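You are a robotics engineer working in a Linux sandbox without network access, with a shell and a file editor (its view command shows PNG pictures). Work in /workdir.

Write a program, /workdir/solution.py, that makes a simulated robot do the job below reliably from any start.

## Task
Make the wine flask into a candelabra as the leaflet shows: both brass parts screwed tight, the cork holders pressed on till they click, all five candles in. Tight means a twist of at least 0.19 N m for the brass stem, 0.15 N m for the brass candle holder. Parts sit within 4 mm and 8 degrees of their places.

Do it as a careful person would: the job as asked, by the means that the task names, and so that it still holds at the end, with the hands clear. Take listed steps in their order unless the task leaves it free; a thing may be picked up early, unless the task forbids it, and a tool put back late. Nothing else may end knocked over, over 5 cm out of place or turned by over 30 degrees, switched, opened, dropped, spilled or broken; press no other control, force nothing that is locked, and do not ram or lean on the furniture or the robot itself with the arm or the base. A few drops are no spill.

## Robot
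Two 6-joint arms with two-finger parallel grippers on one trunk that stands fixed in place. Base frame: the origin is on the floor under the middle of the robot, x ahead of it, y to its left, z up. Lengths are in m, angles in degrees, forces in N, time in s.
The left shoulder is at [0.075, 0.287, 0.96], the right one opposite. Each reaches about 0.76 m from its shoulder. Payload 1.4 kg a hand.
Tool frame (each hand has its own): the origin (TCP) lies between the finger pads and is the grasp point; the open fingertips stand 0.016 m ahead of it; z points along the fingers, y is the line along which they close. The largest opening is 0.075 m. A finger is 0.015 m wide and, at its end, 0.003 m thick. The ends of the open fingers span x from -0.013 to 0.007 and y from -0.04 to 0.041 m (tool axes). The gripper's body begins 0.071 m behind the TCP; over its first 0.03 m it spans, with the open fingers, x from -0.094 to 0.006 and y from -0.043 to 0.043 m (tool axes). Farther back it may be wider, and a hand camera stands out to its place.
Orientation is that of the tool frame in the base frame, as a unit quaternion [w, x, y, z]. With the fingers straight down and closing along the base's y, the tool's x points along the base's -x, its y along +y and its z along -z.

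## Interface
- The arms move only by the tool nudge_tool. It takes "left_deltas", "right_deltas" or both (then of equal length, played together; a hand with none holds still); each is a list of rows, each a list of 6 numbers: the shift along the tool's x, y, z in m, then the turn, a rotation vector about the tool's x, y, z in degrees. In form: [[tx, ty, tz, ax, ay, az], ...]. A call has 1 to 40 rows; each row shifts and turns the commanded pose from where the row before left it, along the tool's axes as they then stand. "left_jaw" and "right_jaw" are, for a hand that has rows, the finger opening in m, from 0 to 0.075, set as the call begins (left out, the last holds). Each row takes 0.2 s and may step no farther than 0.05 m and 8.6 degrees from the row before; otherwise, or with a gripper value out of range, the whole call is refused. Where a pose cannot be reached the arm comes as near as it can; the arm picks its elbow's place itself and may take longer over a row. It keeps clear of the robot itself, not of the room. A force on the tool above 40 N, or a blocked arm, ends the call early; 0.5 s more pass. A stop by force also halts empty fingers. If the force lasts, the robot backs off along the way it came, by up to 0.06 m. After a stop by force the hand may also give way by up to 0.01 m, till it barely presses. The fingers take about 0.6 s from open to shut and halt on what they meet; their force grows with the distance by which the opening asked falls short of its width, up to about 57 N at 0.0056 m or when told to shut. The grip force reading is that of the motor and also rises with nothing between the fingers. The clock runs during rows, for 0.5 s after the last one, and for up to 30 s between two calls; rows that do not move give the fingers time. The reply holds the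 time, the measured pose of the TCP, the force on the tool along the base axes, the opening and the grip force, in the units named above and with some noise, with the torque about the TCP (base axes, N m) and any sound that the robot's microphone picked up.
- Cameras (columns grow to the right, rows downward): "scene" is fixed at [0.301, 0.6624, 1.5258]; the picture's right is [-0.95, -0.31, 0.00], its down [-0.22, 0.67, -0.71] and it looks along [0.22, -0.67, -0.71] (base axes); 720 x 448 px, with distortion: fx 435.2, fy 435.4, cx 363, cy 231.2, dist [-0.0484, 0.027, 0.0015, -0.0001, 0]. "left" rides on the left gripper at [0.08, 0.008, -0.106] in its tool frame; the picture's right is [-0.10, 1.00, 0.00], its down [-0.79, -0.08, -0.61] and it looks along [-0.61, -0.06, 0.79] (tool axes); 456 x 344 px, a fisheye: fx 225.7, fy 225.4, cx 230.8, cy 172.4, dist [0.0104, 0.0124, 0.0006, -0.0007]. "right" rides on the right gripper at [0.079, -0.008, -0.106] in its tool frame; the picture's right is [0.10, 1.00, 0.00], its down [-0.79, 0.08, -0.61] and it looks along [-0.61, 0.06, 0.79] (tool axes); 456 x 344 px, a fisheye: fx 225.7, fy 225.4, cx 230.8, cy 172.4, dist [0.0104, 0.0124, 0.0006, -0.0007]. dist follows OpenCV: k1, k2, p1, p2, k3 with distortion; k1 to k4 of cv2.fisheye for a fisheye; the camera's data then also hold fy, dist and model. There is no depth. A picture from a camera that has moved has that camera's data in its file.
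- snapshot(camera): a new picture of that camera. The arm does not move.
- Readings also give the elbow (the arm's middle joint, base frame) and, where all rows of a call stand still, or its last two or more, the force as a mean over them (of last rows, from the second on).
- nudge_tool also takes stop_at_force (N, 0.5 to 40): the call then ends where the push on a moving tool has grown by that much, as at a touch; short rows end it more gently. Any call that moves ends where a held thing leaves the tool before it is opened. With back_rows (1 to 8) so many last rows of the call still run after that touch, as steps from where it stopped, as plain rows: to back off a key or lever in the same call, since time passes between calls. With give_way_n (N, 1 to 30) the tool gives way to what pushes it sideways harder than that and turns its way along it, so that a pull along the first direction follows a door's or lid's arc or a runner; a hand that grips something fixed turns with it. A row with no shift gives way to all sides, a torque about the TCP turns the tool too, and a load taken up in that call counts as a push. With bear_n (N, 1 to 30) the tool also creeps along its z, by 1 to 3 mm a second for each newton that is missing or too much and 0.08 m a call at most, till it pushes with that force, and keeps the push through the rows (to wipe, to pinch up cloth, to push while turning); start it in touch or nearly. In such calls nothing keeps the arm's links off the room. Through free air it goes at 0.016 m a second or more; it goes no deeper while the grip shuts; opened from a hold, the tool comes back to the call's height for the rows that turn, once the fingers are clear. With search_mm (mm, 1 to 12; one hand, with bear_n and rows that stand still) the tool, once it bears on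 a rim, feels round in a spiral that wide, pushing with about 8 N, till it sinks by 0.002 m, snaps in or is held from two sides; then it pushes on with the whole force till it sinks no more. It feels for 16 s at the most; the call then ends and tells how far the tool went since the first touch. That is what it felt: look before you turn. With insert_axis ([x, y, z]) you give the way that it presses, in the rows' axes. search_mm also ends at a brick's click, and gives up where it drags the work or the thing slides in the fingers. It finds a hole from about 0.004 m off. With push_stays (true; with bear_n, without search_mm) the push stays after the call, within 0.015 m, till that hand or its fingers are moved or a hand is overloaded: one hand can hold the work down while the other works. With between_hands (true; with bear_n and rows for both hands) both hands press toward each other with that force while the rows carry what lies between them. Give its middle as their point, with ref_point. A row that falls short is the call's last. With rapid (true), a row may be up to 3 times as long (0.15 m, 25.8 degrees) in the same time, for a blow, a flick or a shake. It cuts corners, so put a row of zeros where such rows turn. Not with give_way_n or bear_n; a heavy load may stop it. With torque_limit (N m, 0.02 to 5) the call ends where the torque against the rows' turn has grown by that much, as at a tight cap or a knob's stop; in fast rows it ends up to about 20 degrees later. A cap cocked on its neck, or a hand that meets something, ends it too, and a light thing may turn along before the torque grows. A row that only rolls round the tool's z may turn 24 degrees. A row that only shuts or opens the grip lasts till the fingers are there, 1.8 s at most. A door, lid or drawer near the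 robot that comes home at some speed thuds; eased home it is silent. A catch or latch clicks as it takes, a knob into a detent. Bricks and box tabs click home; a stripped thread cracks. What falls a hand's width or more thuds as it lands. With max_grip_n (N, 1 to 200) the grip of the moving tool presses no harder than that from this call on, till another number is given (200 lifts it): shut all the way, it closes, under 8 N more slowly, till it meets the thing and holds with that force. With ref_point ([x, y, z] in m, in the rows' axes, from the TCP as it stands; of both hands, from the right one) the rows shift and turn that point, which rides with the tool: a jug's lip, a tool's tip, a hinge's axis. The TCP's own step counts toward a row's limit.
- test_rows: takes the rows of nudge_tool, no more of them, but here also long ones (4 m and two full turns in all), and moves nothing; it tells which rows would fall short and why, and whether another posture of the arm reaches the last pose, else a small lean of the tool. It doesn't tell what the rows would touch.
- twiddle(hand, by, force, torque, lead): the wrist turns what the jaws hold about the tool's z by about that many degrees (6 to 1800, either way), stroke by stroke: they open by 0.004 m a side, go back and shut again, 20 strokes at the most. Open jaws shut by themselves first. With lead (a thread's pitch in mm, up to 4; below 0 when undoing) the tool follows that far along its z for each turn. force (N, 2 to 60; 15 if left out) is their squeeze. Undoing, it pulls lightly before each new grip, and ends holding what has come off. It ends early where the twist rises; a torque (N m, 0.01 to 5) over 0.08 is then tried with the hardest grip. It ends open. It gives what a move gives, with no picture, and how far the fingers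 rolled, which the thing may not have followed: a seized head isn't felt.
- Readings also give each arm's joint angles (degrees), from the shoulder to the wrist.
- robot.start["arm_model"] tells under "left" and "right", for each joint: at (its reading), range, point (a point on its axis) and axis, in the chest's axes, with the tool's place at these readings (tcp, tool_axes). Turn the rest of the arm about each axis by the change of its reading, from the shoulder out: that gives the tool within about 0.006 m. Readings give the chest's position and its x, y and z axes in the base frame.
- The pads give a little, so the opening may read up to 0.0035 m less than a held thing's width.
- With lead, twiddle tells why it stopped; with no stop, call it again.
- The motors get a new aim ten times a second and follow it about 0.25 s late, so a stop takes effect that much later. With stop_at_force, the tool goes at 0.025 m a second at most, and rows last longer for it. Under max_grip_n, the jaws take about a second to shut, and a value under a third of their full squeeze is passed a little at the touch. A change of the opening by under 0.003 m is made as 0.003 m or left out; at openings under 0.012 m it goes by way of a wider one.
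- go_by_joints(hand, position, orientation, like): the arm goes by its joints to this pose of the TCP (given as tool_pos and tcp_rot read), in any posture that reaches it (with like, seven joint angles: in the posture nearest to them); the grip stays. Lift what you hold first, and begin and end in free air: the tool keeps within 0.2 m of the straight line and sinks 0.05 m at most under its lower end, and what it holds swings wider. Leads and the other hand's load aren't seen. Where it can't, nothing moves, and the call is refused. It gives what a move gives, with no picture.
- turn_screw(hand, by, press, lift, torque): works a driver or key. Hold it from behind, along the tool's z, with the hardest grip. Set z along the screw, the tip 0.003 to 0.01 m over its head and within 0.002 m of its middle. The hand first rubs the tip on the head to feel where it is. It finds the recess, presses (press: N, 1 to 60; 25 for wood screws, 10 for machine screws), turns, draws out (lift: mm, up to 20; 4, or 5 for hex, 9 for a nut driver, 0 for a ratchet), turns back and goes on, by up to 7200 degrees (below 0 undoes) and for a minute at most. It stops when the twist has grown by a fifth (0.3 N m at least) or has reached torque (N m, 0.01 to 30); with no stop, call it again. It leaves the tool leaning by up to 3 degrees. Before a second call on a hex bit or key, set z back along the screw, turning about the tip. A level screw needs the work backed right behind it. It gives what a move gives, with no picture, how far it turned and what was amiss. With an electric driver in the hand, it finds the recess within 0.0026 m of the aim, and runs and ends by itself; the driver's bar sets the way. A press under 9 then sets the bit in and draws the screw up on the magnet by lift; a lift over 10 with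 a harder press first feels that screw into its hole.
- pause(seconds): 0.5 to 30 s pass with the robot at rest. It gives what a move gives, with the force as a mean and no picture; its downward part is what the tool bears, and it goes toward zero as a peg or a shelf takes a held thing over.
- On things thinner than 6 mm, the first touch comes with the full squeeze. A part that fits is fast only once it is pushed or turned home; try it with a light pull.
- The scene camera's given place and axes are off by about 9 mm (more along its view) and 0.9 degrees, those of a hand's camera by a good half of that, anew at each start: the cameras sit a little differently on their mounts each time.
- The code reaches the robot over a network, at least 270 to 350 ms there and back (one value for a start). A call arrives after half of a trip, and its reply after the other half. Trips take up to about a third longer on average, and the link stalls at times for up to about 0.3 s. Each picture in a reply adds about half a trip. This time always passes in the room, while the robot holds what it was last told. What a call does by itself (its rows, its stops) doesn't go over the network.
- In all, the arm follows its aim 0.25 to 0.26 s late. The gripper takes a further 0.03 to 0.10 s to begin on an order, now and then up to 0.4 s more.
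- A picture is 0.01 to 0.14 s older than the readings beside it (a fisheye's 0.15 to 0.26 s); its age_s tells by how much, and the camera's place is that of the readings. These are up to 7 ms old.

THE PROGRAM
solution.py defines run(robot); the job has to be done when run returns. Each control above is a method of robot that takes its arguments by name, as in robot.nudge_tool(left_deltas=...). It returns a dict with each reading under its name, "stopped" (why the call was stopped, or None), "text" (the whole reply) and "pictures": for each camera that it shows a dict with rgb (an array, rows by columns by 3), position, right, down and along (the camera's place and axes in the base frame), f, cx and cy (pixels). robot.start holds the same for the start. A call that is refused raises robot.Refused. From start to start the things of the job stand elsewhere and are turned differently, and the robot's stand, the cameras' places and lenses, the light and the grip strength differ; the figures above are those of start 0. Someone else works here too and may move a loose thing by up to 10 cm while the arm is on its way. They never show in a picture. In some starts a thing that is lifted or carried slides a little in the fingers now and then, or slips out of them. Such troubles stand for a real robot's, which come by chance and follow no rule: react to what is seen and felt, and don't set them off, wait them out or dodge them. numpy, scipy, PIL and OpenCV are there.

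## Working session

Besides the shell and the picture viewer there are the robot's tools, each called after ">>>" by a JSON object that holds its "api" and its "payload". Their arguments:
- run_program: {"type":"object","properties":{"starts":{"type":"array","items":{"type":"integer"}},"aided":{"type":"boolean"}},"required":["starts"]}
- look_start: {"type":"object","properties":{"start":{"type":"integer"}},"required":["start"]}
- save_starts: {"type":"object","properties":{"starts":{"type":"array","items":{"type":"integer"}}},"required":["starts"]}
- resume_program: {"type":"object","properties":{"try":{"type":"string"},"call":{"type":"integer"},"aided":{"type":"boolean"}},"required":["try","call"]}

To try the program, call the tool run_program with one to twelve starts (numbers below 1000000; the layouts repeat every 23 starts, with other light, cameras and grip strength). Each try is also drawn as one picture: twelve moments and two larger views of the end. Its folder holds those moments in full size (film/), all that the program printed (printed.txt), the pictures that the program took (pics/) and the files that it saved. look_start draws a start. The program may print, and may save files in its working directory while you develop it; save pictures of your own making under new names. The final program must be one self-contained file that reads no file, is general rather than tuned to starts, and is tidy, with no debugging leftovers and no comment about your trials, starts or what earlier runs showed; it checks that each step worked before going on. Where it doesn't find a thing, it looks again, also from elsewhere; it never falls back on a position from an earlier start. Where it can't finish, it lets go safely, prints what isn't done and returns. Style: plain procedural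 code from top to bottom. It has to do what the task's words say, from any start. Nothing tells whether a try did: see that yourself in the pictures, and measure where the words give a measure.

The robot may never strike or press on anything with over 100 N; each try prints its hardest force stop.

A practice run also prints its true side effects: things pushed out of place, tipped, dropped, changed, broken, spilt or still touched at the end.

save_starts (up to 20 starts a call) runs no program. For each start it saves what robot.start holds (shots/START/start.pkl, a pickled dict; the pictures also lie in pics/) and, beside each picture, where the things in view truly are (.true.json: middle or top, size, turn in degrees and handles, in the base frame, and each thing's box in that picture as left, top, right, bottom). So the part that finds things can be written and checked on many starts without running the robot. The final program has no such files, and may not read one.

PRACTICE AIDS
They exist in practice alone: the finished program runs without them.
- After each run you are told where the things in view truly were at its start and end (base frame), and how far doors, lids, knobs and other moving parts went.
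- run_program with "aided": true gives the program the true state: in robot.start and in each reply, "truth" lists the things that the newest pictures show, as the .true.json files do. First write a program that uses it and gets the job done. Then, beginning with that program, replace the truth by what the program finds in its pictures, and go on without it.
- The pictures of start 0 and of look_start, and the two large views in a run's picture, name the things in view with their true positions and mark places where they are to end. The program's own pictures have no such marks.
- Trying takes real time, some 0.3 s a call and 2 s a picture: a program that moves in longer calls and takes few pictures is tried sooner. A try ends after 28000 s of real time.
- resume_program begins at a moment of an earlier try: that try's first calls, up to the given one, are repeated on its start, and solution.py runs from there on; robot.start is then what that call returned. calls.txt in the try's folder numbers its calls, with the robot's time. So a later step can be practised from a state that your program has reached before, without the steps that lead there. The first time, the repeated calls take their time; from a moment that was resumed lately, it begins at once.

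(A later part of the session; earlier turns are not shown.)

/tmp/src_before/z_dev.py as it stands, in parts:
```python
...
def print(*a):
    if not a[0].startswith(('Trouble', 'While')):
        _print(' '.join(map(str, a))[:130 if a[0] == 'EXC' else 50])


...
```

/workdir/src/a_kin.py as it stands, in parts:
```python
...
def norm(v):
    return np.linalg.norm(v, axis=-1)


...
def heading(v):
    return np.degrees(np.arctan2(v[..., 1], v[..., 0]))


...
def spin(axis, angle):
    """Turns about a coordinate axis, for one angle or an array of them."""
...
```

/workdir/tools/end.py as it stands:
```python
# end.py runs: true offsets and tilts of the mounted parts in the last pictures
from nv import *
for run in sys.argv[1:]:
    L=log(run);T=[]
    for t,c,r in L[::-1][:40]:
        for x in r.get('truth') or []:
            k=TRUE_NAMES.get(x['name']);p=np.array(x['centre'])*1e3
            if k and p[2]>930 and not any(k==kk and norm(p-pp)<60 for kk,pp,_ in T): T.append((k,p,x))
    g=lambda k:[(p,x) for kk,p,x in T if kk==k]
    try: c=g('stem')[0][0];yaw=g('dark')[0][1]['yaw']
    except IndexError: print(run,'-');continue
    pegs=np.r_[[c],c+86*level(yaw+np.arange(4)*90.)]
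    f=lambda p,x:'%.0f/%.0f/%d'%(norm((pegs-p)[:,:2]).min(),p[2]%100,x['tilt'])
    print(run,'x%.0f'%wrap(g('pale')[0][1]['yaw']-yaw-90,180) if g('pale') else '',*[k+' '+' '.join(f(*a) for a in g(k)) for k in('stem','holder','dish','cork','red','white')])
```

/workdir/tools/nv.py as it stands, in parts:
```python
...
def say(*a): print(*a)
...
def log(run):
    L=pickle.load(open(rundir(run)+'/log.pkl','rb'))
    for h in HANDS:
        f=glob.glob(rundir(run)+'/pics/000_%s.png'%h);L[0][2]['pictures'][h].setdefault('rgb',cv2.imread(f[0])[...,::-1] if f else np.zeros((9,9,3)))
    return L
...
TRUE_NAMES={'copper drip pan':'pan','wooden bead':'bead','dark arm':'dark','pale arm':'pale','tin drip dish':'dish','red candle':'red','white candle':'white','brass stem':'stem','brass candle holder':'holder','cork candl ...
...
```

>>> {"api": "run_program", "payload": {"starts": [231,232,233,234,235,236,237,238,239,240,241,242], "aided": false}}

```text
start 231: the program ran to its end; ended at 2973 s after 1520 calls; force stops 0; side effects: none; picture: runs/055_start231/film.png
truly, at the start (base frame, m): copper drip pan middle [0.545, -0.048, 0.745], turned 90.0 degrees; wooden bead middle [0.461, 0.108, 0.752], turned 103.0 degrees; dark arm middle [0.305, 0.485, 0.753], turned 175.0 degrees; pale arm middle [0.382, 0.259, 0.753], turned 81.0 degrees; tin drip dish middle [0.283, 0.382, 0.744], turned -84.0 degrees; red candle middle [0.541, -0.267, 0.787], turned -78.0 degrees; tin drip dish middle [0.291, 0.193, 0.744], turned 93.0 degrees; red candle middle [0.548, -0.302, 0.787], turned -78.0 degrees; tin drip dish middle [0.225, 0.193, 0.744], turned -1.0 degrees; red candle middle [0.556, -0.337, 0.787], turned -78.0 degrees; tin drip dish middle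 [0.478, 0.183, 0.744], turned 167.0 degrees; red candle middle [0.563, -0.373, 0.787], turned -78.0 degrees; tin drip dish middle [0.232, 0.108, 0.744], turned -26.0 degrees; white candle middle [0.57, -0.408, 0.787], turned -78.0 degrees; brass stem middle [0.3, 0.065, 0.758], turned 109.0 degrees; brass candle holder middle [0.395, -0.478, 0.754], turned 169.0 degrees
truly, at the end (base frame, m): copper drip pan middle [0.41, 0.001, 0.951], turned 76.0 degrees; wooden bead middle [0.41, 0.001, 0.982], turned 74.0 degrees; dark arm middle [0.41, 0.001, 0.969], turned 90.0 degrees; pale arm middle [0.41, 0.0, 0.969], turned -1.0 degrees; tin drip dish middle [0.41, -0.084, 0.975], turned 135.0 degrees; red candle middle [0.496, -0.001, 1.03], turned -50.0 degrees; tin drip dish middle [0.412, 0.085, 0.975], turned 119.0 degrees; red candle middle [0.412, 0.086, 1.03], turned -20.0 degrees; tin drip dish middle [0.326, 0.003, 0.975], turned 61.0 degrees; red candle middle [0.411, -0.084, 1.03], turned -30.0 degrees; tin drip dish middle [0.495, -0.002, 0.975], turned 166.0 degrees; red candle middle [0.327, 0.003, 1.03], turned -10.0 degrees; tin drip dish middle [0.41, 0.0, 0.999], turned 8.0 degrees; white candle middle [0.41, 0.001, 1.054], turned -30.0 degrees; brass stem middle [0.41, 0.001, 0.965], turned -55.0 degrees; brass candle holder middle [0.41, 0.001, 1.011], turned -118.0 degrees
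Trouble: the bead is not where it was
The candelabra is complete.

start 232: the program ran to its end; ended at 3058 s after 1481 calls; force stops 0; side effects: none; picture: runs/055_start232/film.png
truly, at the start (base frame, m): copper drip pan middle [0.474, 0.193, 0.745], turned 46.0 degrees; wooden bead middle [0.378, 0.328, 0.752], turned -3.0 degrees; dark arm middle [0.615, 0.25, 0.753], turned 87.0 degrees; pale arm middle [0.549, 0.266, 0.753], turned -93.0 degrees; tin drip dish middle [0.616, -0.011, 0.744], turned -179.0 degrees; red candle middle [0.592, -0.226, 0.787], turned -108.0 degrees; tin drip dish middle [0.384, -0.004, 0.744], turned -141.0 degrees; red candle middle [0.581, -0.26, 0.787], turned -108.0 degrees; tin drip dish middle [0.365, 0.403, 0.744], turned 138.0 degrees; red candle middle [0.569, -0.294, 0.787], turned -108.0 degrees; tin drip dish middle [0.552, 0.409, 0.744], turned 108.0 degrees; red candle middle [0.558, -0.328, 0.787], turned -108.0 degrees; tin drip dish middle [0.483, 0.089, 0.744], turned -40.0 degrees; white candle middle [0.547, -0.362, 0.787], turned -108.0 degrees; brass stem middle [0.455, 0.345, 0.758], turned 83.0 degrees; brass candle holder middle [0.653, -0.136, 0.754], turned -55.0 degrees
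truly, at the end (base frame, m): copper drip pan middle [0.398, 0.016, 0.951], turned 7.0 degrees; wooden bead middle [0.398, 0.016, 0.982], turned -72.0 degrees; dark arm middle [0.399, 0.016, 0.969], turned 85.0 degrees; pale arm middle [0.399, 0.016, 0.969], turned -4.0 degrees; tin drip dish middle [0.484, 0.01, 0.975], turned 178.0 degrees; red candle middle [0.393, -0.068, 1.03], turned -75.0 degrees; tin drip dish middle [0.392, -0.068, 0.975], turned -143.0 degrees; red candle middle [0.315, 0.023, 1.03], turned -55.0 degrees; tin drip dish middle [0.406, 0.101, 0.975], turned 58.0 degrees; red candle middle [0.486, 0.01, 1.031], turned -70.0 degrees; tin drip dish middle [0.398, 0.016, 0.999], turned 38.0 degrees; red candle middle [0.406, 0.101, 1.03], turned -40.0 degrees; tin drip dish middle [0.315, 0.023, 0.975], turned -11.0 degrees; white candle middle [0.399, 0.016, 1.054], turned -50.0 degrees; brass stem middle [0.399, 0.016, 0.965], turned -104.0 degrees; brass candle holder middle [0.399, 0.016, 1.011], turned -34.0 degrees
Trouble: the dark arm was not caught
Trouble: the left arm was stopped: stopped in row 9 (left hand): the held thing left the tool; the commanded pose is now the measured one
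The candelabra is complete.

start 233: the program ran to its end; ended at 2871 s after 1447 calls; force stops 0; side effects: none; picture: runs/055_start233/film.png
truly, at the start (base frame, m): copper drip pan middle [0.627, 0.11, 0.745], turned -133.0 degrees; wooden bead middle [0.314, 0.143, 0.752], turned 3.0 degrees; dark arm middle [0.428, 0.388, 0.753], turned -7.0 degrees; pale arm middle [0.426, 0.162, 0.753], turned 89.0 degrees; tin drip dish middle [0.358, 0.269, 0.744], turned 82.0 degrees; red candle middle [0.458, -0.242, 0.787], turned -73.0 degrees; tin drip dish middle [0.622, 0.396, 0.744], turned -29.0 degrees; red candle middle [0.469, -0.276, 0.787], turned -73.0 degrees; tin drip dish middle [0.287, 0.247, 0.744], turned 151.0 degrees; red candle middle [0.479, -0.311, 0.787], turned -73.0 degrees; tin drip dish middle [0.242, 0.338, 0.744], turned -126.0 degrees; red candle middle [0.49, -0.345, 0.787], turned -73.0 degrees; tin drip dish middle [0.317, 0.064, 0.744], turned 103.0 degrees; white candle middle [0.501, -0.38, 0.787], turned -73.0 degrees; brass stem middle [0.337, -0.231, 0.758], turned 70.0 degrees; brass candle holder middle [0.315, -0.074, 0.754], turned -104.0 degrees
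truly, at the end (base frame, m): copper drip pan middle [0.409, -0.014, 0.951], turned -160.0 degrees; wooden bead middle [0.408, -0.014, 0.982], turned 15.0 degrees; dark arm middle [0.409, -0.014, 0.969], turned -91.0 degrees; pale arm middle [0.409, -0.013, 0.969], turned 179.0 degrees; tin drip dish middle [0.411, 0.072, 0.975], turned 65.0 degrees; red candle middle [0.411, 0.072, 1.03], turned -34.0 degrees; tin drip dish middle [0.409, -0.014, 0.999], turned -101.0 degrees; red candle middle [0.495, -0.015, 1.03], turned -49.0 degrees; tin drip dish middle [0.407, -0.098, 0.975], turned 165.0 degrees; red candle middle [0.409, -0.098, 1.03], turned -28.0 degrees; tin drip dish middle [0.324, -0.011, 0.975], turned -51.0 degrees; red candle middle [0.326, -0.01, 1.03], turned -9.0 degrees; tin drip dish middle [0.494, -0.016, 0.975], turned 41.0 degrees; white candle middle [0.408, -0.014, 1.054], turned -30.0 degrees; brass stem middle [0.408, -0.014, 0.965], turned 2.0 degrees; brass candle holder middle [0.408, -0.014, 1.011], turned -132.0 degrees
Trouble: the brass stem is not where it was
The candelabra is complete.

start 234: the program ran to its end; ended at 2843 s after 1461 calls; force stops 0; side effects: none; picture: runs/055_start234/film.png
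truly, at the start (base frame, m): copper drip pan middle [0.243, -0.053, 0.745], turned -60.0 degrees; wooden bead middle [0.516, 0.138, 0.752], turned 57.0 degrees; dark arm middle [0.438, 0.36, 0.753], turned -174.0 degrees; pale arm middle [0.427, 0.177, 0.753], turned -90.0 degrees; tin drip dish middle [0.344, 0.241, 0.744], turned -113.0 degrees; red candle middle [0.564, -0.317, 0.787], turned -109.0 degrees; tin drip dish middle [0.301, 0.066, 0.744], turned 125.0 degrees; red candle middle [0.552, -0.351, 0.787], turned -109.0 degrees; tin drip dish middle [0.281, 0.162, 0.744], turned -100.0 degrees; red candle middle [0.541, -0.385, 0.787], turned -109.0 degrees; tin drip dish middle [0.376, 0.125, 0.744], turned -179.0 degrees; red candle middle [0.529, -0.419, 0.787], turned -109.0 degrees; tin drip dish middle [0.26, 0.342, 0.744], turned -96.0 degrees; white candle middle [0.517, -0.453, 0.787], turned -109.0 degrees; brass stem middle [0.551, -0.201, 0.758], turned 54.0 degrees; brass candle holder middle [0.406, -0.266, 0.754], turned -50.0 degrees
truly, at the end (base frame, m): copper drip pan middle [0.375, -0.01, 0.951], turned -18.0 degrees; wooden bead middle [0.375, -0.009, 0.982], turned -13.0 degrees; dark arm middle [0.375, -0.009, 0.969], turned 59.0 degrees; pale arm middle [0.375, -0.009, 0.969], turned -31.0 degrees; tin drip dish middle [0.418, 0.064, 0.975], turned -110.0 degrees; red candle middle [0.302, 0.035, 1.03], turned -41.0 degrees; tin drip dish middle [0.375, -0.009, 0.999], turned 108.0 degrees; red candle middle [0.448, -0.053, 1.03], turned -61.0 degrees; tin drip dish middle [0.332, -0.082, 0.975], turned -115.0 degrees; red candle middle [0.419, 0.064, 1.03], turned -35.0 degrees; tin drip dish middle [0.448, -0.053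, 0.975], turned 173.0 degrees; red candle middle [0.334, -0.081, 1.03], turned -40.0 degrees; tin drip dish middle [0.302, 0.034, 0.975], turned 131.0 degrees; white candle middle [0.375, -0.01, 1.054], turned -36.0 degrees; brass stem middle [0.375, -0.01, 0.965], turned 41.0 degrees; brass candle holder middle [0.375, -0.01, 1.011], turned -68.0 degrees
Trouble: the cork holder and its seat cannot be seen
The candelabra is complete.

start 235: the program ran to its end; ended at 2837 s after 1365 calls; force stops 0; side effects: none; picture: runs/055_start235/film.png
truly, at the start (base frame, m): copper drip pan middle [0.353, 0.166, 0.745], turned -1.0 degrees; wooden bead middle [0.273, 0.033, 0.752], turned 114.0 degrees; dark arm middle [0.493, 0.103, 0.753], turned 96.0 degrees; pale arm middle [0.43, 0.111, 0.753], turned 96.0 degrees; tin drip dish middle [0.343, 0.066, 0.744], turned 25.0 degrees; red candle middle [0.445, -0.383, 0.787], turned -102.0 degrees; tin drip dish middle [0.342, 0.254, 0.744], turned -74.0 degrees; red candle middle [0.437, -0.419, 0.787], turned -102.0 degrees; tin drip dish middle [0.362, -0.039, 0.744], turned 49.0 degrees; red candle middle [0.43, -0.454, 0.787], turned -102.0 degrees; tin drip dish middle [0.261, -0.092, 0.744], turned 130.0 degrees; red candle middle [0.422, -0.489, 0.787], turned -102.0 degrees; tin drip dish middle [0.24, 0.156, 0.744], turned -168.0 degrees; white candle middle [0.414, -0.524, 0.787], turned -102.0 degrees; brass stem middle [0.223, 0.245, 0.758], turned -105.0 degrees; brass candle holder middle [0.332, -0.461, 0.754], turned -108.0 degrees
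truly, at the end (base frame, m): copper drip pan middle [0.393, -0.023, 0.951], turned -17.0 degrees; wooden bead middle [0.393, -0.022, 0.982], turned 143.0 degrees; dark arm middle [0.394, -0.023, 0.969], turned 91.0 degrees; pale arm middle [0.394, -0.023, 0.969], turned 1.0 degrees; tin drip dish middle [0.479, -0.023, 0.975], turned 54.0 degrees; red candle middle [0.479, -0.022, 1.03], turned -55.0 degrees; tin drip dish middle [0.394, 0.062, 0.975], turned -90.0 degrees; red candle middle [0.394, 0.063, 1.03], turned -25.0 degrees; tin drip dish middle [0.393, -0.023, 0.999], turned 79.0 degrees; red candle middle [0.396, -0.107, 1.03], turned -35.0 degrees; tin drip dish middle [0.395, -0.108, 0.975], turned 98.0 degrees; red candle middle [0.31, -0.023, 1.03], turned -1.0 degrees; tin drip dish middle [0.309, -0.024, 0.975], turned 167.0 degrees; white candle middle [0.393, -0.023, 1.054], turned -35.0 degrees; brass stem middle [0.393, -0.023, 0.965], turned -56.0 degrees; brass candle holder middle [0.393, -0.023, 1.011], turned -29.0 degrees
The candelabra is complete.

start 236: the program ran to its end; ended at 2927 s after 1456 calls; force stops 0; side effects: none; picture: runs/055_start236/film.png
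truly, at the start (base frame, m): copper drip pan middle [0.672, -0.015, 0.745], turned -143.0 degrees; wooden bead middle [0.617, 0.164, 0.752], turned 39.0 degrees; dark arm middle [0.672, 0.178, 0.753], turned 85.0 degrees; pale arm middle [0.538, 0.084, 0.753], turned -74.0 degrees; tin drip dish middle [0.354, 0.014, 0.744], turned -46.0 degrees; red candle middle [0.583, -0.329, 0.787], turned -120.0 degrees; tin drip dish middle [0.4, 0.138, 0.744], turned -43.0 degrees; red candle middle [0.565, -0.36, 0.787], turned -120.0 degrees; tin drip dish middle [0.341, 0.329, 0.744], turned 105.0 degrees; red candle middle [0.548, -0.391, 0.787], turned -120.0 degrees; tin drip dish middle [0.445, 0.012, 0.744], turned 130.0 degrees; red candle middle [0.53, -0.423, 0.787], turned -120.0 degrees; tin drip dish middle [0.432, 0.249, 0.744], turned -73.0 degrees; white candle middle [0.512, -0.454, 0.787], turned -120.0 degrees; brass stem middle [0.397, -0.1, 0.758], turned 52.0 degrees; brass candle holder middle [0.633, -0.571, 0.754], turned -69.0 degrees
truly, at the end (base frame, m): copper drip pan middle [0.404, 0.01, 0.951], turned 175.0 degrees; wooden bead middle [0.405, 0.011, 0.982], turned 10.0 degrees; dark arm middle [0.404, 0.01, 0.969], turned 88.0 degrees; pale arm middle [0.404, 0.01, 0.969], turned -2.0 degrees; tin drip dish middle [0.405, 0.01, 0.999], turned -38.0 degrees; red candle middle [0.407, 0.096, 1.03], turned -53.0 degrees; tin drip dish middle [0.407, 0.095, 0.975], turned -41.0 degrees; red candle middle [0.49, 0.008, 1.03], turned -56.0 degrees; tin drip dish middle [0.319, 0.013, 0.975], turned 6.0 degrees; red candle middle [0.403, -0.075, 1.03], turned -50.0 degrees; tin drip dish middle [0.49, 0.007, 0.975], turned 152.0 degrees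; red candle middle [0.321, 0.014, 1.03], turned -40.0 degrees; tin drip dish middle [0.401, -0.075, 0.975], turned -130.0 degrees; white candle middle [0.404, 0.011, 1.054], turned -40.0 degrees; brass stem middle [0.404, 0.011, 0.965], turned 65.0 degrees; brass candle holder middle [0.404, 0.011, 1.011], turned -29.0 degrees
Trouble: the right arm was stopped: stopped in row 10 (right hand): the held thing left the tool; the commanded pose is now the measured one
The candelabra is complete.

start 237: the program ran to its end; ended at 2928 s after 1489 calls; force stops 0; side effects: none; picture: runs/055_start237/film.png
truly, at the start (base frame, m): copper drip pan middle [0.536, -0.083, 0.745], turned 103.0 degrees; wooden bead middle [0.486, -0.207, 0.752], turned 15.0 degrees; dark arm middle [0.564, 0.226, 0.753], turned -103.0 degrees; pale arm middle [0.323, 0.379, 0.753], turned 32.0 degrees; tin drip dish middle [0.323, 0.131, 0.744], turned 59.0 degrees; red candle middle [0.468, -0.279, 0.787], turned -127.0 degrees; tin drip dish middle [0.371, 0.226, 0.744], turned -52.0 degrees; red candle middle [0.446, -0.308, 0.787], turned -127.0 degrees; tin drip dish middle [0.274, 0.26, 0.744], turned -167.0 degrees; red candle middle [0.424, -0.337, 0.787], turned -127.0 degrees; tin drip dish middle [0.309, 0.046, 0.744], turned 125.0 degrees; red candle middle [0.403, -0.366, 0.787], turned -127.0 degrees; tin drip dish middle [0.235, 0.025, 0.744], turned 89.0 degrees; white candle middle [0.381, -0.394, 0.787], turned -127.0 degrees; brass stem middle [0.431, 0.035, 0.758], turned 114.0 degrees; brass candle holder middle [0.583, -0.226, 0.754], turned -171.0 degrees
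truly, at the end (base frame, m): copper drip pan middle [0.382, -0.014, 0.951], turned 133.0 degrees; wooden bead middle [0.382, -0.014, 0.982], turned 51.0 degrees; dark arm middle [0.383, -0.014, 0.969], turned 83.0 degrees; pale arm middle [0.383, -0.014, 0.969], turned -7.0 degrees; tin drip dish middle [0.372, -0.098, 0.975], turned 34.0 degrees; red candle middle [0.373, -0.098, 1.03], turned -89.0 degrees; tin drip dish middle [0.393, 0.07, 0.975], turned -82.0 degrees; red candle middle [0.299, -0.003, 1.03], turned -65.0 degrees; tin drip dish middle [0.299, -0.004, 0.975], turned -157.0 degrees; red candle middle [0.467, -0.025, 1.03], turned -91.0 degrees; tin drip dish middle [0.382, -0.014, 0.999], turned 87.0 degrees; red candle middle [0.395, 0.071, 1.03], turned -40.0 degrees; tin drip dish middle [0.467, -0.024, 0.975], turned -163.0 degrees; white candle middle [0.383, -0.014, 1.054], turned -60.0 degrees; brass stem middle [0.383, -0.014, 0.965], turned -3.0 degrees; brass candle holder middle [0.383, -0.014, 1.011], turned -143.0 degrees
Trouble: the cork holder is not where it was
The candelabra is complete.

start 238: the program ran to its end; ended at 2770 s after 1346 calls; force stops 0; side effects: none; picture: runs/055_start238/film.png
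truly, at the start (base frame, m): copper drip pan middle [0.637, 0.025, 0.745], turned 1.0 degrees; wooden bead middle [0.306, 0.152, 0.752], turned 98.0 degrees; dark arm middle [0.42, 0.469, 0.753], turned -6.0 degrees; pale arm middle [0.557, 0.321, 0.753], turned -21.0 degrees; tin drip dish middle [0.402, 0.084, 0.744], turned 89.0 degrees; red candle middle [0.552, -0.302, 0.787], turned -130.0 degrees; tin drip dish middle [0.378, 0.216, 0.744], turned -8.0 degrees; red candle middle [0.529, -0.33, 0.787], turned -130.0 degrees; tin drip dish middle [0.371, 0.402, 0.744], turned -113.0 degrees; red candle middle [0.506, -0.357, 0.787], turned -130.0 degrees; tin drip dish middle [0.518, 0.195, 0.744], turned -81.0 degrees; red candle middle [0.483, -0.385, 0.787], turned -130.0 degrees; tin drip dish middle [0.377, 0.291, 0.744], turned -54.0 degrees; white candle middle [0.46, -0.413, 0.787], turned -130.0 degrees; brass stem middle [0.396, -0.02, 0.758], turned -48.0 degrees; brass candle holder middle [0.479, -0.165, 0.754], turned -65.0 degrees
truly, at the end (base frame, m): copper drip pan middle [0.404, -0.031, 0.951], turned -26.0 degrees; wooden bead middle [0.404, -0.03, 0.982], turned 119.0 degrees; dark arm middle [0.404, -0.03, 0.969], turned -92.0 degrees; pale arm middle [0.404, -0.03, 0.969], turned -3.0 degrees; tin drip dish middle [0.32, -0.026, 0.975], turned 70.0 degrees; red candle middle [0.32, -0.025, 1.03], turned -70.0 degrees; tin drip dish middle [0.49, -0.035, 0.975], turned 3.0 degrees; red candle middle [0.401, -0.115, 1.03], turned -95.0 degrees; tin drip dish middle [0.408, 0.055, 0.975], turned 163.0 degrees; red candle middle [0.409, 0.056, 1.031], turned -74.0 degrees; tin drip dish middle [0.404, -0.03, 0.999], turned -123.0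 degrees; red candle middle [0.49, -0.035, 1.03], turned -60.0 degrees; tin drip dish middle [0.4, -0.115, 0.975], turned -141.0 degrees; white candle middle [0.404, -0.03, 1.054], turned -61.0 degrees; brass stem middle [0.404, -0.03, 0.965], turned 7.0 degrees; brass candle holder middle [0.404, -0.03, 1.011], turned -77.0 degrees
Trouble: the drip dish is not where it was
The candelabra is complete.

start 239: the program ran to its end; ended at 3083 s after 1526 calls; force stops 0; side effects: none; picture: runs/055_start239/film.png
truly, at the start (base frame, m): copper drip pan middle [0.457, 0.039, 0.745], turned -87.0 degrees; wooden bead middle [0.334, -0.048, 0.752], turned -40.0 degrees; dark arm middle [0.605, 0.222, 0.753], turned -93.0 degrees; pale arm middle [0.673, 0.126, 0.753], turned -95.0 degrees; tin drip dish middle [0.397, -0.13, 0.744], turned -41.0 degrees; red candle middle [0.633, -0.35, 0.787], turned -94.0 degrees; tin drip dish middle [0.345, 0.263, 0.744], turned -141.0 degrees; red candle middle [0.631, -0.386, 0.787], turned -94.0 degrees; tin drip dish middle [0.482, 0.322, 0.744], turned 84.0 degrees; red candle middle [0.628, -0.421, 0.787], turned -94.0 degrees; tin drip dish middle [0.327, 0.143, 0.744], turned -110.0 degrees; red candle middle [0.625, -0.457, 0.787], turned -94.0 degrees; tin drip dish middle [0.502, 0.118, 0.744], turned 79.0 degrees; white candle middle [0.623, -0.493, 0.787], turned -94.0 degrees; brass stem middle [0.453, 0.217, 0.758], turned -33.0 degrees; brass candle holder middle [0.465, -0.224, 0.754], turned 99.0 degrees
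truly, at the end (base frame, m): copper drip pan middle [0.385, -0.004, 0.951], turned -119.0 degrees; wooden bead middle [0.385, -0.005, 0.982], turned -85.0 degrees; dark arm middle [0.386, -0.004, 0.969], turned -115.0 degrees; pale arm middle [0.386, -0.004, 0.969], turned -24.0 degrees; tin drip dish middle [0.421, 0.073, 0.975], turned -23.0 degrees; red candle middle [0.422, 0.073, 1.03], turned -35.0 degrees; tin drip dish middle [0.351, -0.082, 0.975], turned -178.0 degrees; red candle middle [0.463, -0.039, 1.03], turned -40.0 degrees; tin drip dish middle [0.385, -0.004, 0.999], turned 2.0 degrees; red candle middle [0.308, 0.031, 1.03], turned -11.0 degrees; tin drip dish middle [0.309, 0.03, 0.975], turned -105.0 degrees; red candle middle [0.355, -0.081, 1.03], turned -25.0 degrees; tin drip dish middle [0.463, -0.04, 0.975], turned 77.0 degrees; white candle middle [0.386, -0.005, 1.054], turned -24.0 degrees; brass stem middle [0.386, -0.005, 0.965], turned -80.0 degrees; brass candle holder middle [0.386, -0.005, 1.011], turned 92.0 degrees
Trouble: the copper pan is not where it was
Trouble: the red candle leans
The candelabra is complete.

start 240: the program ran to its end; ended at 2947 s after 1449 calls; force stops 0; side effects: none; picture: runs/055_start240/film.png
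truly, at the start (base frame, m): copper drip pan middle [0.293, -0.165, 0.745], turned -85.0 degrees; wooden bead middle [0.468, 0.296, 0.752], turned 123.0 degrees; dark arm middle [0.532, 0.154, 0.753], turned 106.0 degrees; pale arm middle [0.415, 0.287, 0.753], turned 96.0 degrees; tin drip dish middle [0.453, 0.119, 0.744], turned 165.0 degrees; red candle middle [0.503, -0.284, 0.787], turned -96.0 degrees; tin drip dish middle [0.373, 0.128, 0.744], turned 32.0 degrees; red candle middle [0.499, -0.32, 0.787], turned -96.0 degrees; tin drip dish middle [0.258, 0.266, 0.744], turned 111.0 degrees; red candle middle [0.496, -0.355, 0.787], turned -96.0 degrees; tin drip dish middle [0.346, 0.202, 0.744], turned 160.0 degrees; red candle middle [0.492, -0.391, 0.787], turned -96.0 degrees; tin drip dish middle [0.295, -0.015, 0.744], turned -89.0 degrees; white candle middle [0.488, -0.427, 0.787], turned -96.0 degrees; brass stem middle [0.608, -0.17, 0.758], turned 151.0 degrees; brass candle holder middle [0.518, -0.211, 0.754], turned 162.0 degrees
truly, at the end (base frame, m): copper drip pan middle [0.392, -0.004, 0.951], turned -104.0 degrees; wooden bead middle [0.392, -0.004, 0.982], turned 72.0 degrees; dark arm middle [0.391, -0.004, 0.969], turned 88.0 degrees; pale arm middle [0.391, -0.004, 0.969], turned 178.0 degrees; tin drip dish middle [0.392, -0.004, 0.999], turned 155.0 degrees; red candle middle [0.394, 0.081, 1.03], turned -41.0 degrees; tin drip dish middle [0.394, 0.081, 0.975], turned 20.0 degrees; red candle middle [0.477, -0.007, 1.03], turned -51.0 degrees; tin drip dish middle [0.306, -0.001, 0.975], turned 175.0 degrees; red candle middle [0.39, -0.089, 1.03], turned -51.0 degrees; tin drip dish middle [0.388, -0.089, 0.975], turned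 136.0 degrees; red candle middle [0.307, 0.0, 1.03], turned -21.0 degrees; tin drip dish middle [0.477, -0.007, 0.975], turned -141.0 degrees; white candle middle [0.392, -0.004, 1.054], turned -32.0 degrees; brass stem middle [0.392, -0.004, 0.965], turned 71.0 degrees; brass candle holder middle [0.392, -0.004, 1.011], turned -178.0 degrees
Trouble: the drip dish is not where it was
Trouble: the right arm was stopped: stopped in row 8 (right hand): the held thing left the tool; the commanded pose is now the measured one
Trouble: the left arm was stopped: stopped in row 7 (left hand): the held thing left the tool; the commanded pose is now the measured one
The candelabra is complete.

start 241: the program ran to its end; ended at 2760 s after 1423 calls; force stops 0; side effects: none; picture: runs/055_start241/film.png
truly, at the start (base frame, m): copper drip pan middle [0.439, -0.258, 0.745], turned 86.0 degrees; wooden bead middle [0.329, -0.083, 0.752], turned 129.0 degrees; dark arm middle [0.562, 0.278, 0.753], turned -92.0 degrees; pale arm middle [0.486, 0.318, 0.753], turned 81.0 degrees; tin drip dish middle [0.279, 0.022, 0.744], turned -106.0 degrees; red candle middle [0.517, -0.375, 0.787], turned -77.0 degrees; tin drip dish middle [0.58, -0.096, 0.744], turned -141.0 degrees; red candle middle [0.525, -0.41, 0.787], turned -77.0 degrees; tin drip dish middle [0.391, 0.167, 0.744], turned -21.0 degrees; red candle middle [0.533, -0.445, 0.787], turned -77.0 degrees; tin drip dish middle [0.368, 0.298, 0.744], turned -49.0 degrees; red candle middle [0.541, -0.481, 0.787], turned -77.0 degrees; tin drip dish middle [0.357, -0.021, 0.744], turned 171.0 degrees; white candle middle [0.549, -0.516, 0.787], turned -77.0 degrees; brass stem middle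 [0.342, -0.18, 0.758], turned 144.0 degrees; brass candle holder middle [0.548, -0.211, 0.754], turned -117.0 degrees
truly, at the end (base frame, m): copper drip pan middle [0.389, 0.015, 0.951], turned 108.0 degrees; wooden bead middle [0.39, 0.015, 0.982], turned 93.0 degrees; dark arm middle [0.39, 0.014, 0.969], turned -112.0 degrees; pale arm middle [0.39, 0.014, 0.969], turned -22.0 degrees; tin drip dish middle [0.312, 0.047, 0.975], turned -53.0 degrees; red candle middle [0.423, 0.094, 1.03], turned -10.0 degrees; tin drip dish middle [0.358, -0.064, 0.975], turned -111.0 degrees; red candle middle [0.469, -0.018, 1.03], turned -10.0 degrees; tin drip dish middle [0.468, -0.019, 0.975], turned -29.0 degrees; red candle middle [0.312, 0.048, 1.03], turned 20.0 degrees; tin drip dish middle [0.422, 0.093, 0.975], turned -81.0 degrees; red candle middle [0.359, -0.064, 1.03], turned -4.0 degrees; tin drip dish middle [0.39, 0.015, 0.999], turned 159.0 degrees; white candle middle [0.389, 0.015, 1.054], turned -21.0 degrees; brass stem middle [0.389, 0.015, 0.965], turned 13.0 degrees; brass candle holder middle [0.389, 0.015, 1.011], turned -124.0 degrees
The candelabra is complete.

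start 242: the program ran to its end; ended at 2719 s after 1365 calls; force stops 0; side effects: none; picture: runs/055_start242/film.png
truly, at the start (base frame, m): copper drip pan middle [0.487, 0.065, 0.745], turned -72.0 degrees; wooden bead middle [0.28, 0.0, 0.752], turned 122.0 degrees; dark arm middle [0.553, 0.263, 0.753], turned -101.0 degrees; pale arm middle [0.495, 0.297, 0.753], turned -89.0 degrees; tin drip dish middle [0.435, 0.193, 0.744], turned 6.0 degrees; red candle middle [0.469, -0.314, 0.787], turned -83.0 degrees; tin drip dish middle [0.285, 0.093, 0.744], turned 166.0 degrees; red candle middle [0.474, -0.35, 0.787], turned -83.0 degrees; tin drip dish middle [0.316, 0.349, 0.744], turned -92.0 degrees; red candle middle [0.478, -0.386, 0.787], turned -83.0 degrees; tin drip dish middle [0.631, -0.062, 0.744], turned -46.0 degrees; red candle middle [0.483, -0.421, 0.787], turned -83.0 degrees; tin drip dish middle [0.341, 0.218, 0.744], turned 161.0 degrees; white candle middle [0.487, -0.457, 0.787], turned -83.0 degrees; brass stem middle [0.388, 0.096, 0.758], turned 21.0 degrees; brass candle holder middle [0.392, -0.169, 0.754], turned -14.0 degrees
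truly, at the end (base frame, m): copper drip pan middle [0.397, -0.019, 0.951], turned -64.0 degrees; wooden bead middle [0.397, -0.018, 0.982], turned 157.0 degrees; dark arm middle [0.397, -0.019, 0.969], turned 89.0 degrees; pale arm middle [0.397, -0.019, 0.969], turned -1.0 degrees; tin drip dish middle [0.482, -0.02, 0.975], turned -6.0 degrees; red candle middle [0.483, -0.02, 1.03], turned -40.0 degrees; tin drip dish middle [0.312, -0.018, 0.975], turned -174.0 degrees; red candle middle [0.398, 0.066, 1.03], turned -20.0 degrees; tin drip dish middle [0.396, -0.103, 0.975], turned 136.0 degrees; red candle middle [0.396, -0.103, 1.03], turned -31.0 degrees; tin drip dish middle [0.397, -0.018, 0.999], turned -24.0 degrees; red candle middle [0.313, -0.016, 1.03], turned 0.0 degrees; tin drip dish middle [0.398, 0.067, 0.975], turned 152.0 degrees; white candle middle [0.397, -0.018, 1.054], turned -30.0 degrees; brass stem middle [0.398, -0.018, 0.965], turned 10.0 degrees; brass candle holder middle [0.398, -0.018, 1.011], turned -25.0 degrees
Trouble: the drip dish is not where it was
The candelabra is complete.
```

```bash
cd /workdir; ls runs/055_start239 runs/055_start239/film; ls runs | cut -c1-3 | sort | uniq -c | tail -15; ls runs/055_start239/pics | tail -8; cat st.sh
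```

```text
runs/055_start239:
calls.txt
film
film.png
pics
printed.txt
solution.py

runs/055_start239/film:
00_0s.png
01_61s.png
02_132s.png
03_285s.png
04_462s.png
05_715s.png
06_981s.png
07_1217s.png
08_1498s.png
09_2046s.png
10_2517s.png
11_3083s.png
     12 039
      1 040
     12 041
     12 044
      2 045
     12 046
      3 047
     12 048
      1 049
      5 050
      1 051
     12 052
     12 053
     12 054
     12 055
994_right.json
994_right.png
996_left.json
996_left.png
997_right.json
997_right.png
999_left.json
999_left.png
#!/bin/bash
# st.sh run: end state and troubles
cd /workdir; S=$(ls -d runs/0$1_start* | sed 's/.*start//' | sort -n)
./py tools/end.py $(for s in $S; do echo $1_$s; done) | sed 's/dish.*cork//'
for s in $S; do f=runs/0$1_start$s/say.txt; echo "== $s $(tail -1 $f | cut -d' ' -f1-3) taps $(grep -c ' tap ' $f) lines $(grep -c ' line ' $f) redips $(grep -c 'DIP [a-z]* [1-9]' $f) strokes $(grep -c stroke $f) refused $(grep -c REFUSED $f)"; grep "TROUBLE\|CLEARING\|FOUND AG\|surplus\|no click" $f | sed 's/was stopped: stopped in row.*held thing/slip/' | cut -c1-80; done
```

View /workdir/runs/055_start239/film.png

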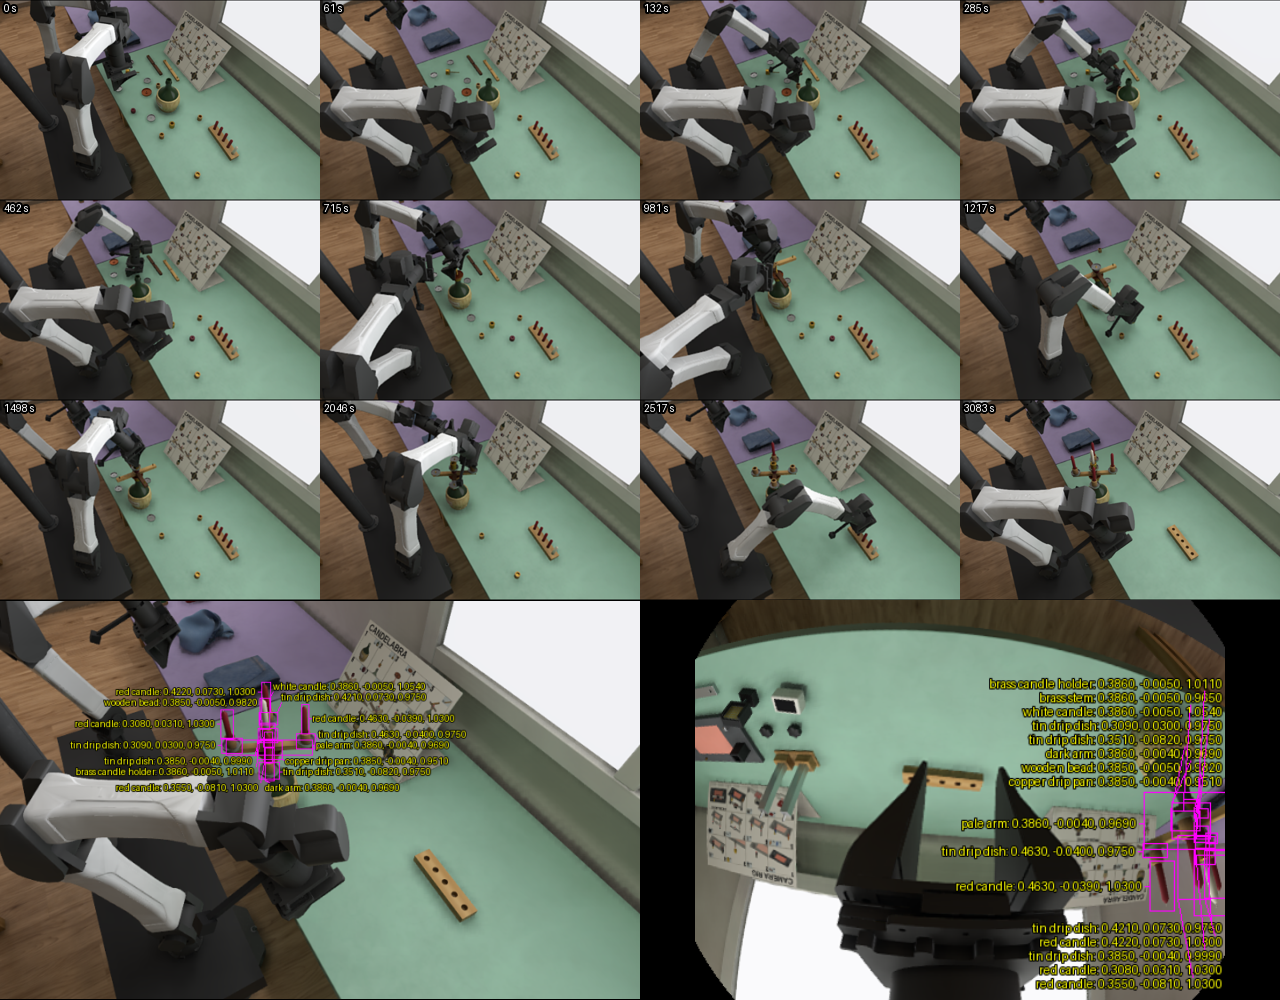

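```bash
cd /workdir && python3 - <<'E'
import glob,cv2,numpy as np
fs=sorted(glob.glob('runs/055_start239/pics/*.png'),key=lambda f:int(f.split('/')[-1].split('_')[0]))
print(len(fs),fs[-6:])
ims=[cv2.resize(cv2.imread(f)[::-1,::-1],None,fx=1.1,fy=1.1,interpolation=cv2.INTER_CUBIC) for f in fs[-6:]]
cv2.imwrite('v/a.png',np.vstack([np.hstack(ims[:3]),np.hstack(ims[3:])]))
E
cat tools/end.py; for n in 44 46; do ./py tools/end.py $(ls -d runs/0${n}_start* | sed "s/.*start/${n}_/") | cut -c1-330; done
```

```text
458 ['runs/055_start239/pics/1579_right.png', 'runs/055_start239/pics/1583_left.png', 'runs/055_start239/pics/1585_left.png', 'runs/055_start239/pics/1587_left.png', 'runs/055_start239/pics/1589_left.png', 'runs/055_start239/pics/1591_left.png']
# end.py runs: true offsets and tilts of the mounted parts in the last pictures
from nv import *
for run in sys.argv[1:]:
    L=log(run);T=[]
    for t,c,r in L[::-1][:40]:
        for x in r.get('truth') or []:
            k=TRUE_NAMES.get(x['name']);p=np.array(x['centre'])*1e3
            if k and p[2]>930 and not any(k==kk and norm(p-pp)<60 for kk,pp,_ in T): T.append((k,p,x))
    g=lambda k:[(p,x) for kk,p,x in T if kk==k]
    try: c=g('stem')[0][0];yaw=g('dark')[0][1]['yaw']
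    except IndexError: print(run,'-');continue
    pegs=np.r_[[c],c+86*level(yaw+np.arange(4)*90.)]
    f=lambda p,x:'%.0f/%.0f/%d'%(norm((pegs-p)[:,:2]).min(),p[2]%100,x['tilt'])
    print(run,'x%.0f'%wrap(g('pale')[0][1]['yaw']-yaw-90,180) if g('pale') else '',*[k+' '+' '.join(f(*a) for a in g(k)) for k in('stem','holder','dish','cork','red','white')])
44_110 x0 stem 0/65/0 holder 0/11/0 dish 2/75/1 1/75/0 0/99/0 2/75/0 2/75/0 cork  red 1/30/1 1/30/1 2/30/2 4/30/3 white 0/54/0
44_111 x0 stem 0/65/0 holder 0/11/0 dish 1/99/0 2/75/0 1/75/0 2/75/0 2/75/0 cork  red 1/30/1 1/30/1 1/30/0 2/30/1 white 0/54/0
44_112 x0 stem 0/65/0 holder 0/11/0 dish 0/99/0 1/75/0 2/75/1 1/75/0 0/75/0 cork  red 3/30/2 1/30/0 1/30/0 1/30/1 white 0/54/0
44_113 x0 stem 0/65/0 holder 0/11/0 dish 1/75/0 2/75/0 1/75/0 0/99/0 2/75/0 cork  red 1/30/0 2/30/0 1/30/1 2/30/2 white 0/54/0
44_114 x-1 stem 0/65/0 holder 0/11/0 dish 0/99/0 1/75/1 2/75/0 2/75/0 1/75/0 cork  red 2/30/2 1/30/1 2/30/1 1/30/0 white 0/54/0
44_117 x0 stem 0/65/0 holder 0/11/0 dish 2/75/0 1/99/0 1/75/0 1/75/0 1/75/0 cork  red 3/30/2 3/30/2 1/30/0 0/30/1 white 0/54/0
44_118 x0 stem 0/65/0 holder 0/11/0 dish 0/75/0 1/75/0 1/75/0 1/75/0 1/99/0 cork  red 0/30/1 1/30/0 1/30/0 3/30/2 white 1/54/0
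44_127 x0 stem 0/65/0 holder 0/11/0 dish 1/99/0 2/75/0 2/75/0 0/75/0 3/75/0 cork  red 3/30/0 1/30/0 0/30/2 1/30/2 white 0/54/0
44_129 x0 stem 0/65/0 holder 0/11/0 dish 1/75/0 3/75/0 1/99/0 2/75/0 1/75/0 cork  red 1/30/0 6/30/8 3/30/1 white 0/54/0
44_130 x1 stem 0/65/0 holder 0/11/0 dish 1/75/0 1/75/0 2/75/0 1/99/0 2/75/0 cork  red 2/30/1 2/30/1 1/30/0 2/30/2 white 0/54/0
44_131 x0 stem 0/65/0 holder 0/11/0 dish 1/75/0 1/75/0 2/75/0 2/75/0 1/99/0 cork  red 2/30/1 1/30/1 2/30/0 4/30/3 white 0/54/0
44_27 x0 stem 0/65/0 holder 0/11/0 dish 1/75/0 0/99/0 2/75/0 1/75/0 2/75/1 cork  red 1/30/1 1/30/0 1/30/0 3/30/2 white 0/54/0
46_207 x0 stem 0/65/0 holder 0/11/0 dish 2/75/0 2/75/0 0/99/0 2/75/0 2/75/0 cork  red 2/30/1 2/30/1 1/30/0 2/30/1 white 0/54/0
46_208 x0 stem 0/65/0 holder 0/11/0 dish 2/75/0 0/75/0 2/75/0 0/99/0 1/75/0 cork  red 2/30/2 1/30/0 3/30/3 3/30/1 white 0/54/0
46_209 x0 stem 0/65/0 holder 0/11/0 dish 2/75/0 2/75/0 2/75/0 1/99/0 1/75/0 cork 1/87/0 red 3/30/3 0/30/1 2/30/1 1/30/0 white 0/54/0
46_210 x0 stem 0/65/0 holder 0/11/0 dish 1/75/0 1/99/0 1/75/0 2/75/0 1/75/0 cork  red 1/30/1 1/30/0 1/30/0 2/30/1 white 0/54/0
46_211 x0 stem 0/65/0 holder 0/11/0 dish 2/75/0 1/99/0 1/75/0 1/75/0 3/75/0 cork  red 3/30/0 0/30/1 1/30/1 2/30/1 white 0/54/0
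46_212 x0 stem 0/65/0 holder 0/11/0 dish 1/75/0 1/75/0 0/99/0 1/75/0 1/75/0 cork  red 2/30/1 0/30/0 2/30/1 2/30/1 white 0/54/0
46_213 x0 stem 0/65/0 holder 0/11/0 dish 1/99/0 1/75/0 1/75/0 2/75/0 1/75/0 cork  red 1/30/0 1/30/0 1/30/0 2/30/2 white 0/54/0
46_214 x0 stem 0/65/0 holder 0/11/0 dish 1/75/0 1/75/0 2/75/0 1/99/0 1/75/0 cork  red 1/30/1 0/30/0 1/30/0 0/30/1 white 0/54/0
46_215 x0 stem 0/65/0 holder 0/11/0 dish 1/75/0 1/75/0 1/75/0 1/99/0 2/75/0 cork  red 2/30/1 4/30/3 1/30/1 1/30/0 white 0/54/0
46_216 x0 stem 0/65/0 holder 0/11/0 dish 2/75/0 1/75/0 0/99/0 2/75/0 2/75/0 cork  red 2/30/0 1/30/1 4/30/3 2/30/3 white 0/54/0
46_217 x0 stem 0/65/0 holder 0/11/0 dish 0/75/0 2/75/0 2/75/0 1/75/0 0/99/0 cork  red 0/30/0 1/30/0 3/30/1 2/30/1 white 0/54/0
46_218 x0 stem 0/65/0 holder 0/11/0 dish 1/99/0 1/75/0 2/75/0 1/75/0 2/75/0 cork  red 2/30/0 1/30/0 2/30/1 2/30/1 white 0/54/0
```

View /workdir/v/a.png

```text
The path /workdir/v/a.png does not exist. Please provide a valid path.
```

```bash
cd /workdir && cat > tools/lean.py <<'E'
# lean.py runs: candle offsets by peg, with the press that set the cork
from nv import *
import re
rad=[];rows=[]
for d in sorted(sum([glob.glob('runs/0%s_*'%n) for n in sys.argv[1:]],[])):
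    run='%s_%s'%(d[6:8],d.split('start')[1]);L=log(run);T=[]
    for t,c,r in L[::-1][:60]:
        for x in r.get('truth') or []:
            k=TRUE_NAMES.get(x['name']);p=np.array(x['centre'])*1e3
            if k and p[2]>930 and not any(k==kk and norm(p-pp)<60 for kk,pp,_ in T): T.append((k,p,x))
    g=lambda k:[(p,x) for kk,p,x in T if kk==k]
    if len(g('red'))<3: continue
    c=np.mean([g(k)[0][0] for k in('stem','dark','pale','holder') if g(k)],0)
    rad+=[norm((p-c)[:2]) for p,x in g('dish') if p[2]<990]
    S=open(d+'/say.txt').read().split('\n');pr=[]
    for i,s in enumerate(S):
        if 'PRESS' in s and s.split()[3]!='0':
            call=int(s[1:].split('|')[0]);hand=[x for x in S[:i] if 'fetch cork' in x][-1].split()[3]
            r=[r for t,cc,r in L[1:] if cc.get('call')==call][-1]
            pr.append((np.array(r[hand+'_tool_pos'])*1e3,hand,s,[x.split()[-1] for x in S[i:i+12] if 'ON cork' in x]))
    for p,x in g('red'):
        dish=min(g('dish'),key=lambda a:norm((a[0]-p)[:2]))[0];h=heading(p-c);off=(p-dish)@spin(2,h)
        if norm(off[:2])>20 or not pr: continue
        P=min(pr,key=lambda a:norm((a[0]-p)[:2]))
        rows.append((round(h/90)%4,x['tilt'],'%s h%4.0f out %+.1f tan %+.1f tilt %d  %s %s %s'%(run,h,off[0],off[1],x['tilt'],P[1][0],P[2],P[3])))
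print(np.mean(rad),np.std(rad),len(rad))
for k in range(4): print(k,np.bincount([int(r[1]) for r in rows if r[0]==k]))
for r in sorted(rows):
    if r[1]>=2: print(r[2])
E
./py tools/lean.py 44 46; python3 - <<'E'
import glob,cv2,numpy as np
fs=sorted(glob.glob('runs/055_start239/pics/*.png'),key=lambda f:int(f.split('/')[-1].split('_')[0]))
ims=[cv2.resize(cv2.imread(f)[::-1,::-1],None,fx=1.1,fy=1.1,interpolation=cv2.INTER_CUBIC) for f in fs[-6:]]
cv2.imwrite('v/a.png',np.vstack([np.hstack(ims[:3]),np.hstack(ims[3:])]))
E
```

```text
84.8917446264201 0.47710772648904687 96
0 [13  9  1  0  0  0  0  0  1]
1 [14 10]
2 [ 4 12  6  2]
3 [3 9 6 5]
46_208 h  -1 out +2.0 tan +1.0 tilt 2  r [952|284]   PRESS 12.00 1 [-1.3 -0.8 -8.8] ['4.40', '3.20']
44_129 h -20 out +5.9 tan +4.3 tilt 8  r [1025|292]   PRESS 12.00 1 [-1.5 -0.5 -8.3] ['3.00', '2.40']
44_110 h 172 out -0.7 tan -2.1 tilt 2  r [1722|459]   PRESS 15.00 1 [ 0.2 -1.6 -9.9] ['3.90', '3.70']
44_117 h 145 out +0.3 tan -2.2 tilt 2  r [1142|336]   PRESS 15.00 1 [ 0.7 -1.5 -7.3] ['4.10', '3.40']
44_118 h-178 out -2.0 tan +0.1 tilt 2  r [1065|324]   PRESS 15.00 1 [-2.3 -1.5 -8.5] ['0.50', '1.20']
44_127 h 154 out -0.0 tan -2.2 tilt 2  r [1574|422]   PRESS 10.50 1 [ 0.8 -0.5 -5.7] ['0.20', '2.50']
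44_130 h-177 out -0.1 tan -2.0 tilt 2  l [1185|353]   PRESS 16.50 1 [ 0.7  1.1 -7.9] ['1.20', '1.50']
44_27 h 177 out +0.1 tan -1.0 tilt 2  r [1176|340]   PRESS 18.00 1 [ 1.  -1.1 -6.5] ['1.50', '1.40']
44_131 h 167 out -3.1 tan +0.3 tilt 3  r [1080|325]   PRESS 19.50 1 [-1.5 -2.8 -9.8] ['5.20', '4.50']
46_216 h 167 out -1.5 tan -2.4 tilt 3  r [1103|313]   PRESS 12.00 1 [ 0.2 -1.1 -6.2] ['1.20', '1.60']
44_112 h -98 out -0.3 tan +2.0 tilt 2  r [1062|306]   PRESS 15.00 1 [-1.4 -0.2 -7.8] ['6.40', '4.00']
44_113 h-112 out -1.7 tan +1.5 tilt 2  r [1078|313]   PRESS 13.50 1 [-0.3 -0.5 -5.6] ['4.90', '3.40']
44_114 h-104 out -1.5 tan +1.7 tilt 2  r [1119|337]   PRESS 13.50 1 [-0.9  0.  -7.5] ['2.80', '1.90']
44_117 h-123 out -1.4 tan +0.3 tilt 2  r [1054|313]   PRESS 21.00 1 [ -1.7  -2.2 -13.7] ['0.80', '0.60']
44_127 h-116 out -1.3 tan +0.5 tilt 2  r [1293|351]   PRESS 16.50 1 [-0.5 -1.2 -9.6] ['0.30', '0.60']
46_213 h-100 out -1.2 tan +0.8 tilt 2  r [1051|311]   PRESS 15.00 1 [-1.2 -0.6 -7.5] ['3.30', '3.60']
44_110 h -95 out -1.2 tan +1.9 tilt 3  r [1584|431]   PRESS 15.00 1 [-0.8 -0.3 -8.7] ['3.60', '3.10']
46_208 h -90 out -1.0 tan +2.0 tilt 3  r [1067|315]   PRESS 18.00 1 [-1.8 -1.1 -8.5] ['3.30', '3.50']
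46_209 h-118 out -0.9 tan +1.8 tilt 3  r [1002|302]   PRESS 13.50 1 [-0.4 -0.9 -6.5] ['1.20', '1.00']
46_215 h -89 out +0.1 tan +4.0 tilt 3  r [978|274]   PRESS 10.50 1 [-0.4  0.2 -4.7] ['3.70', '3.80']
46_216 h-100 out -0.4 tan +2.0 tilt 3  r [1059|301]   PRESS 12.00 1 [-0.3 -0.1 -6.4] ['0.80', '0.90']
```

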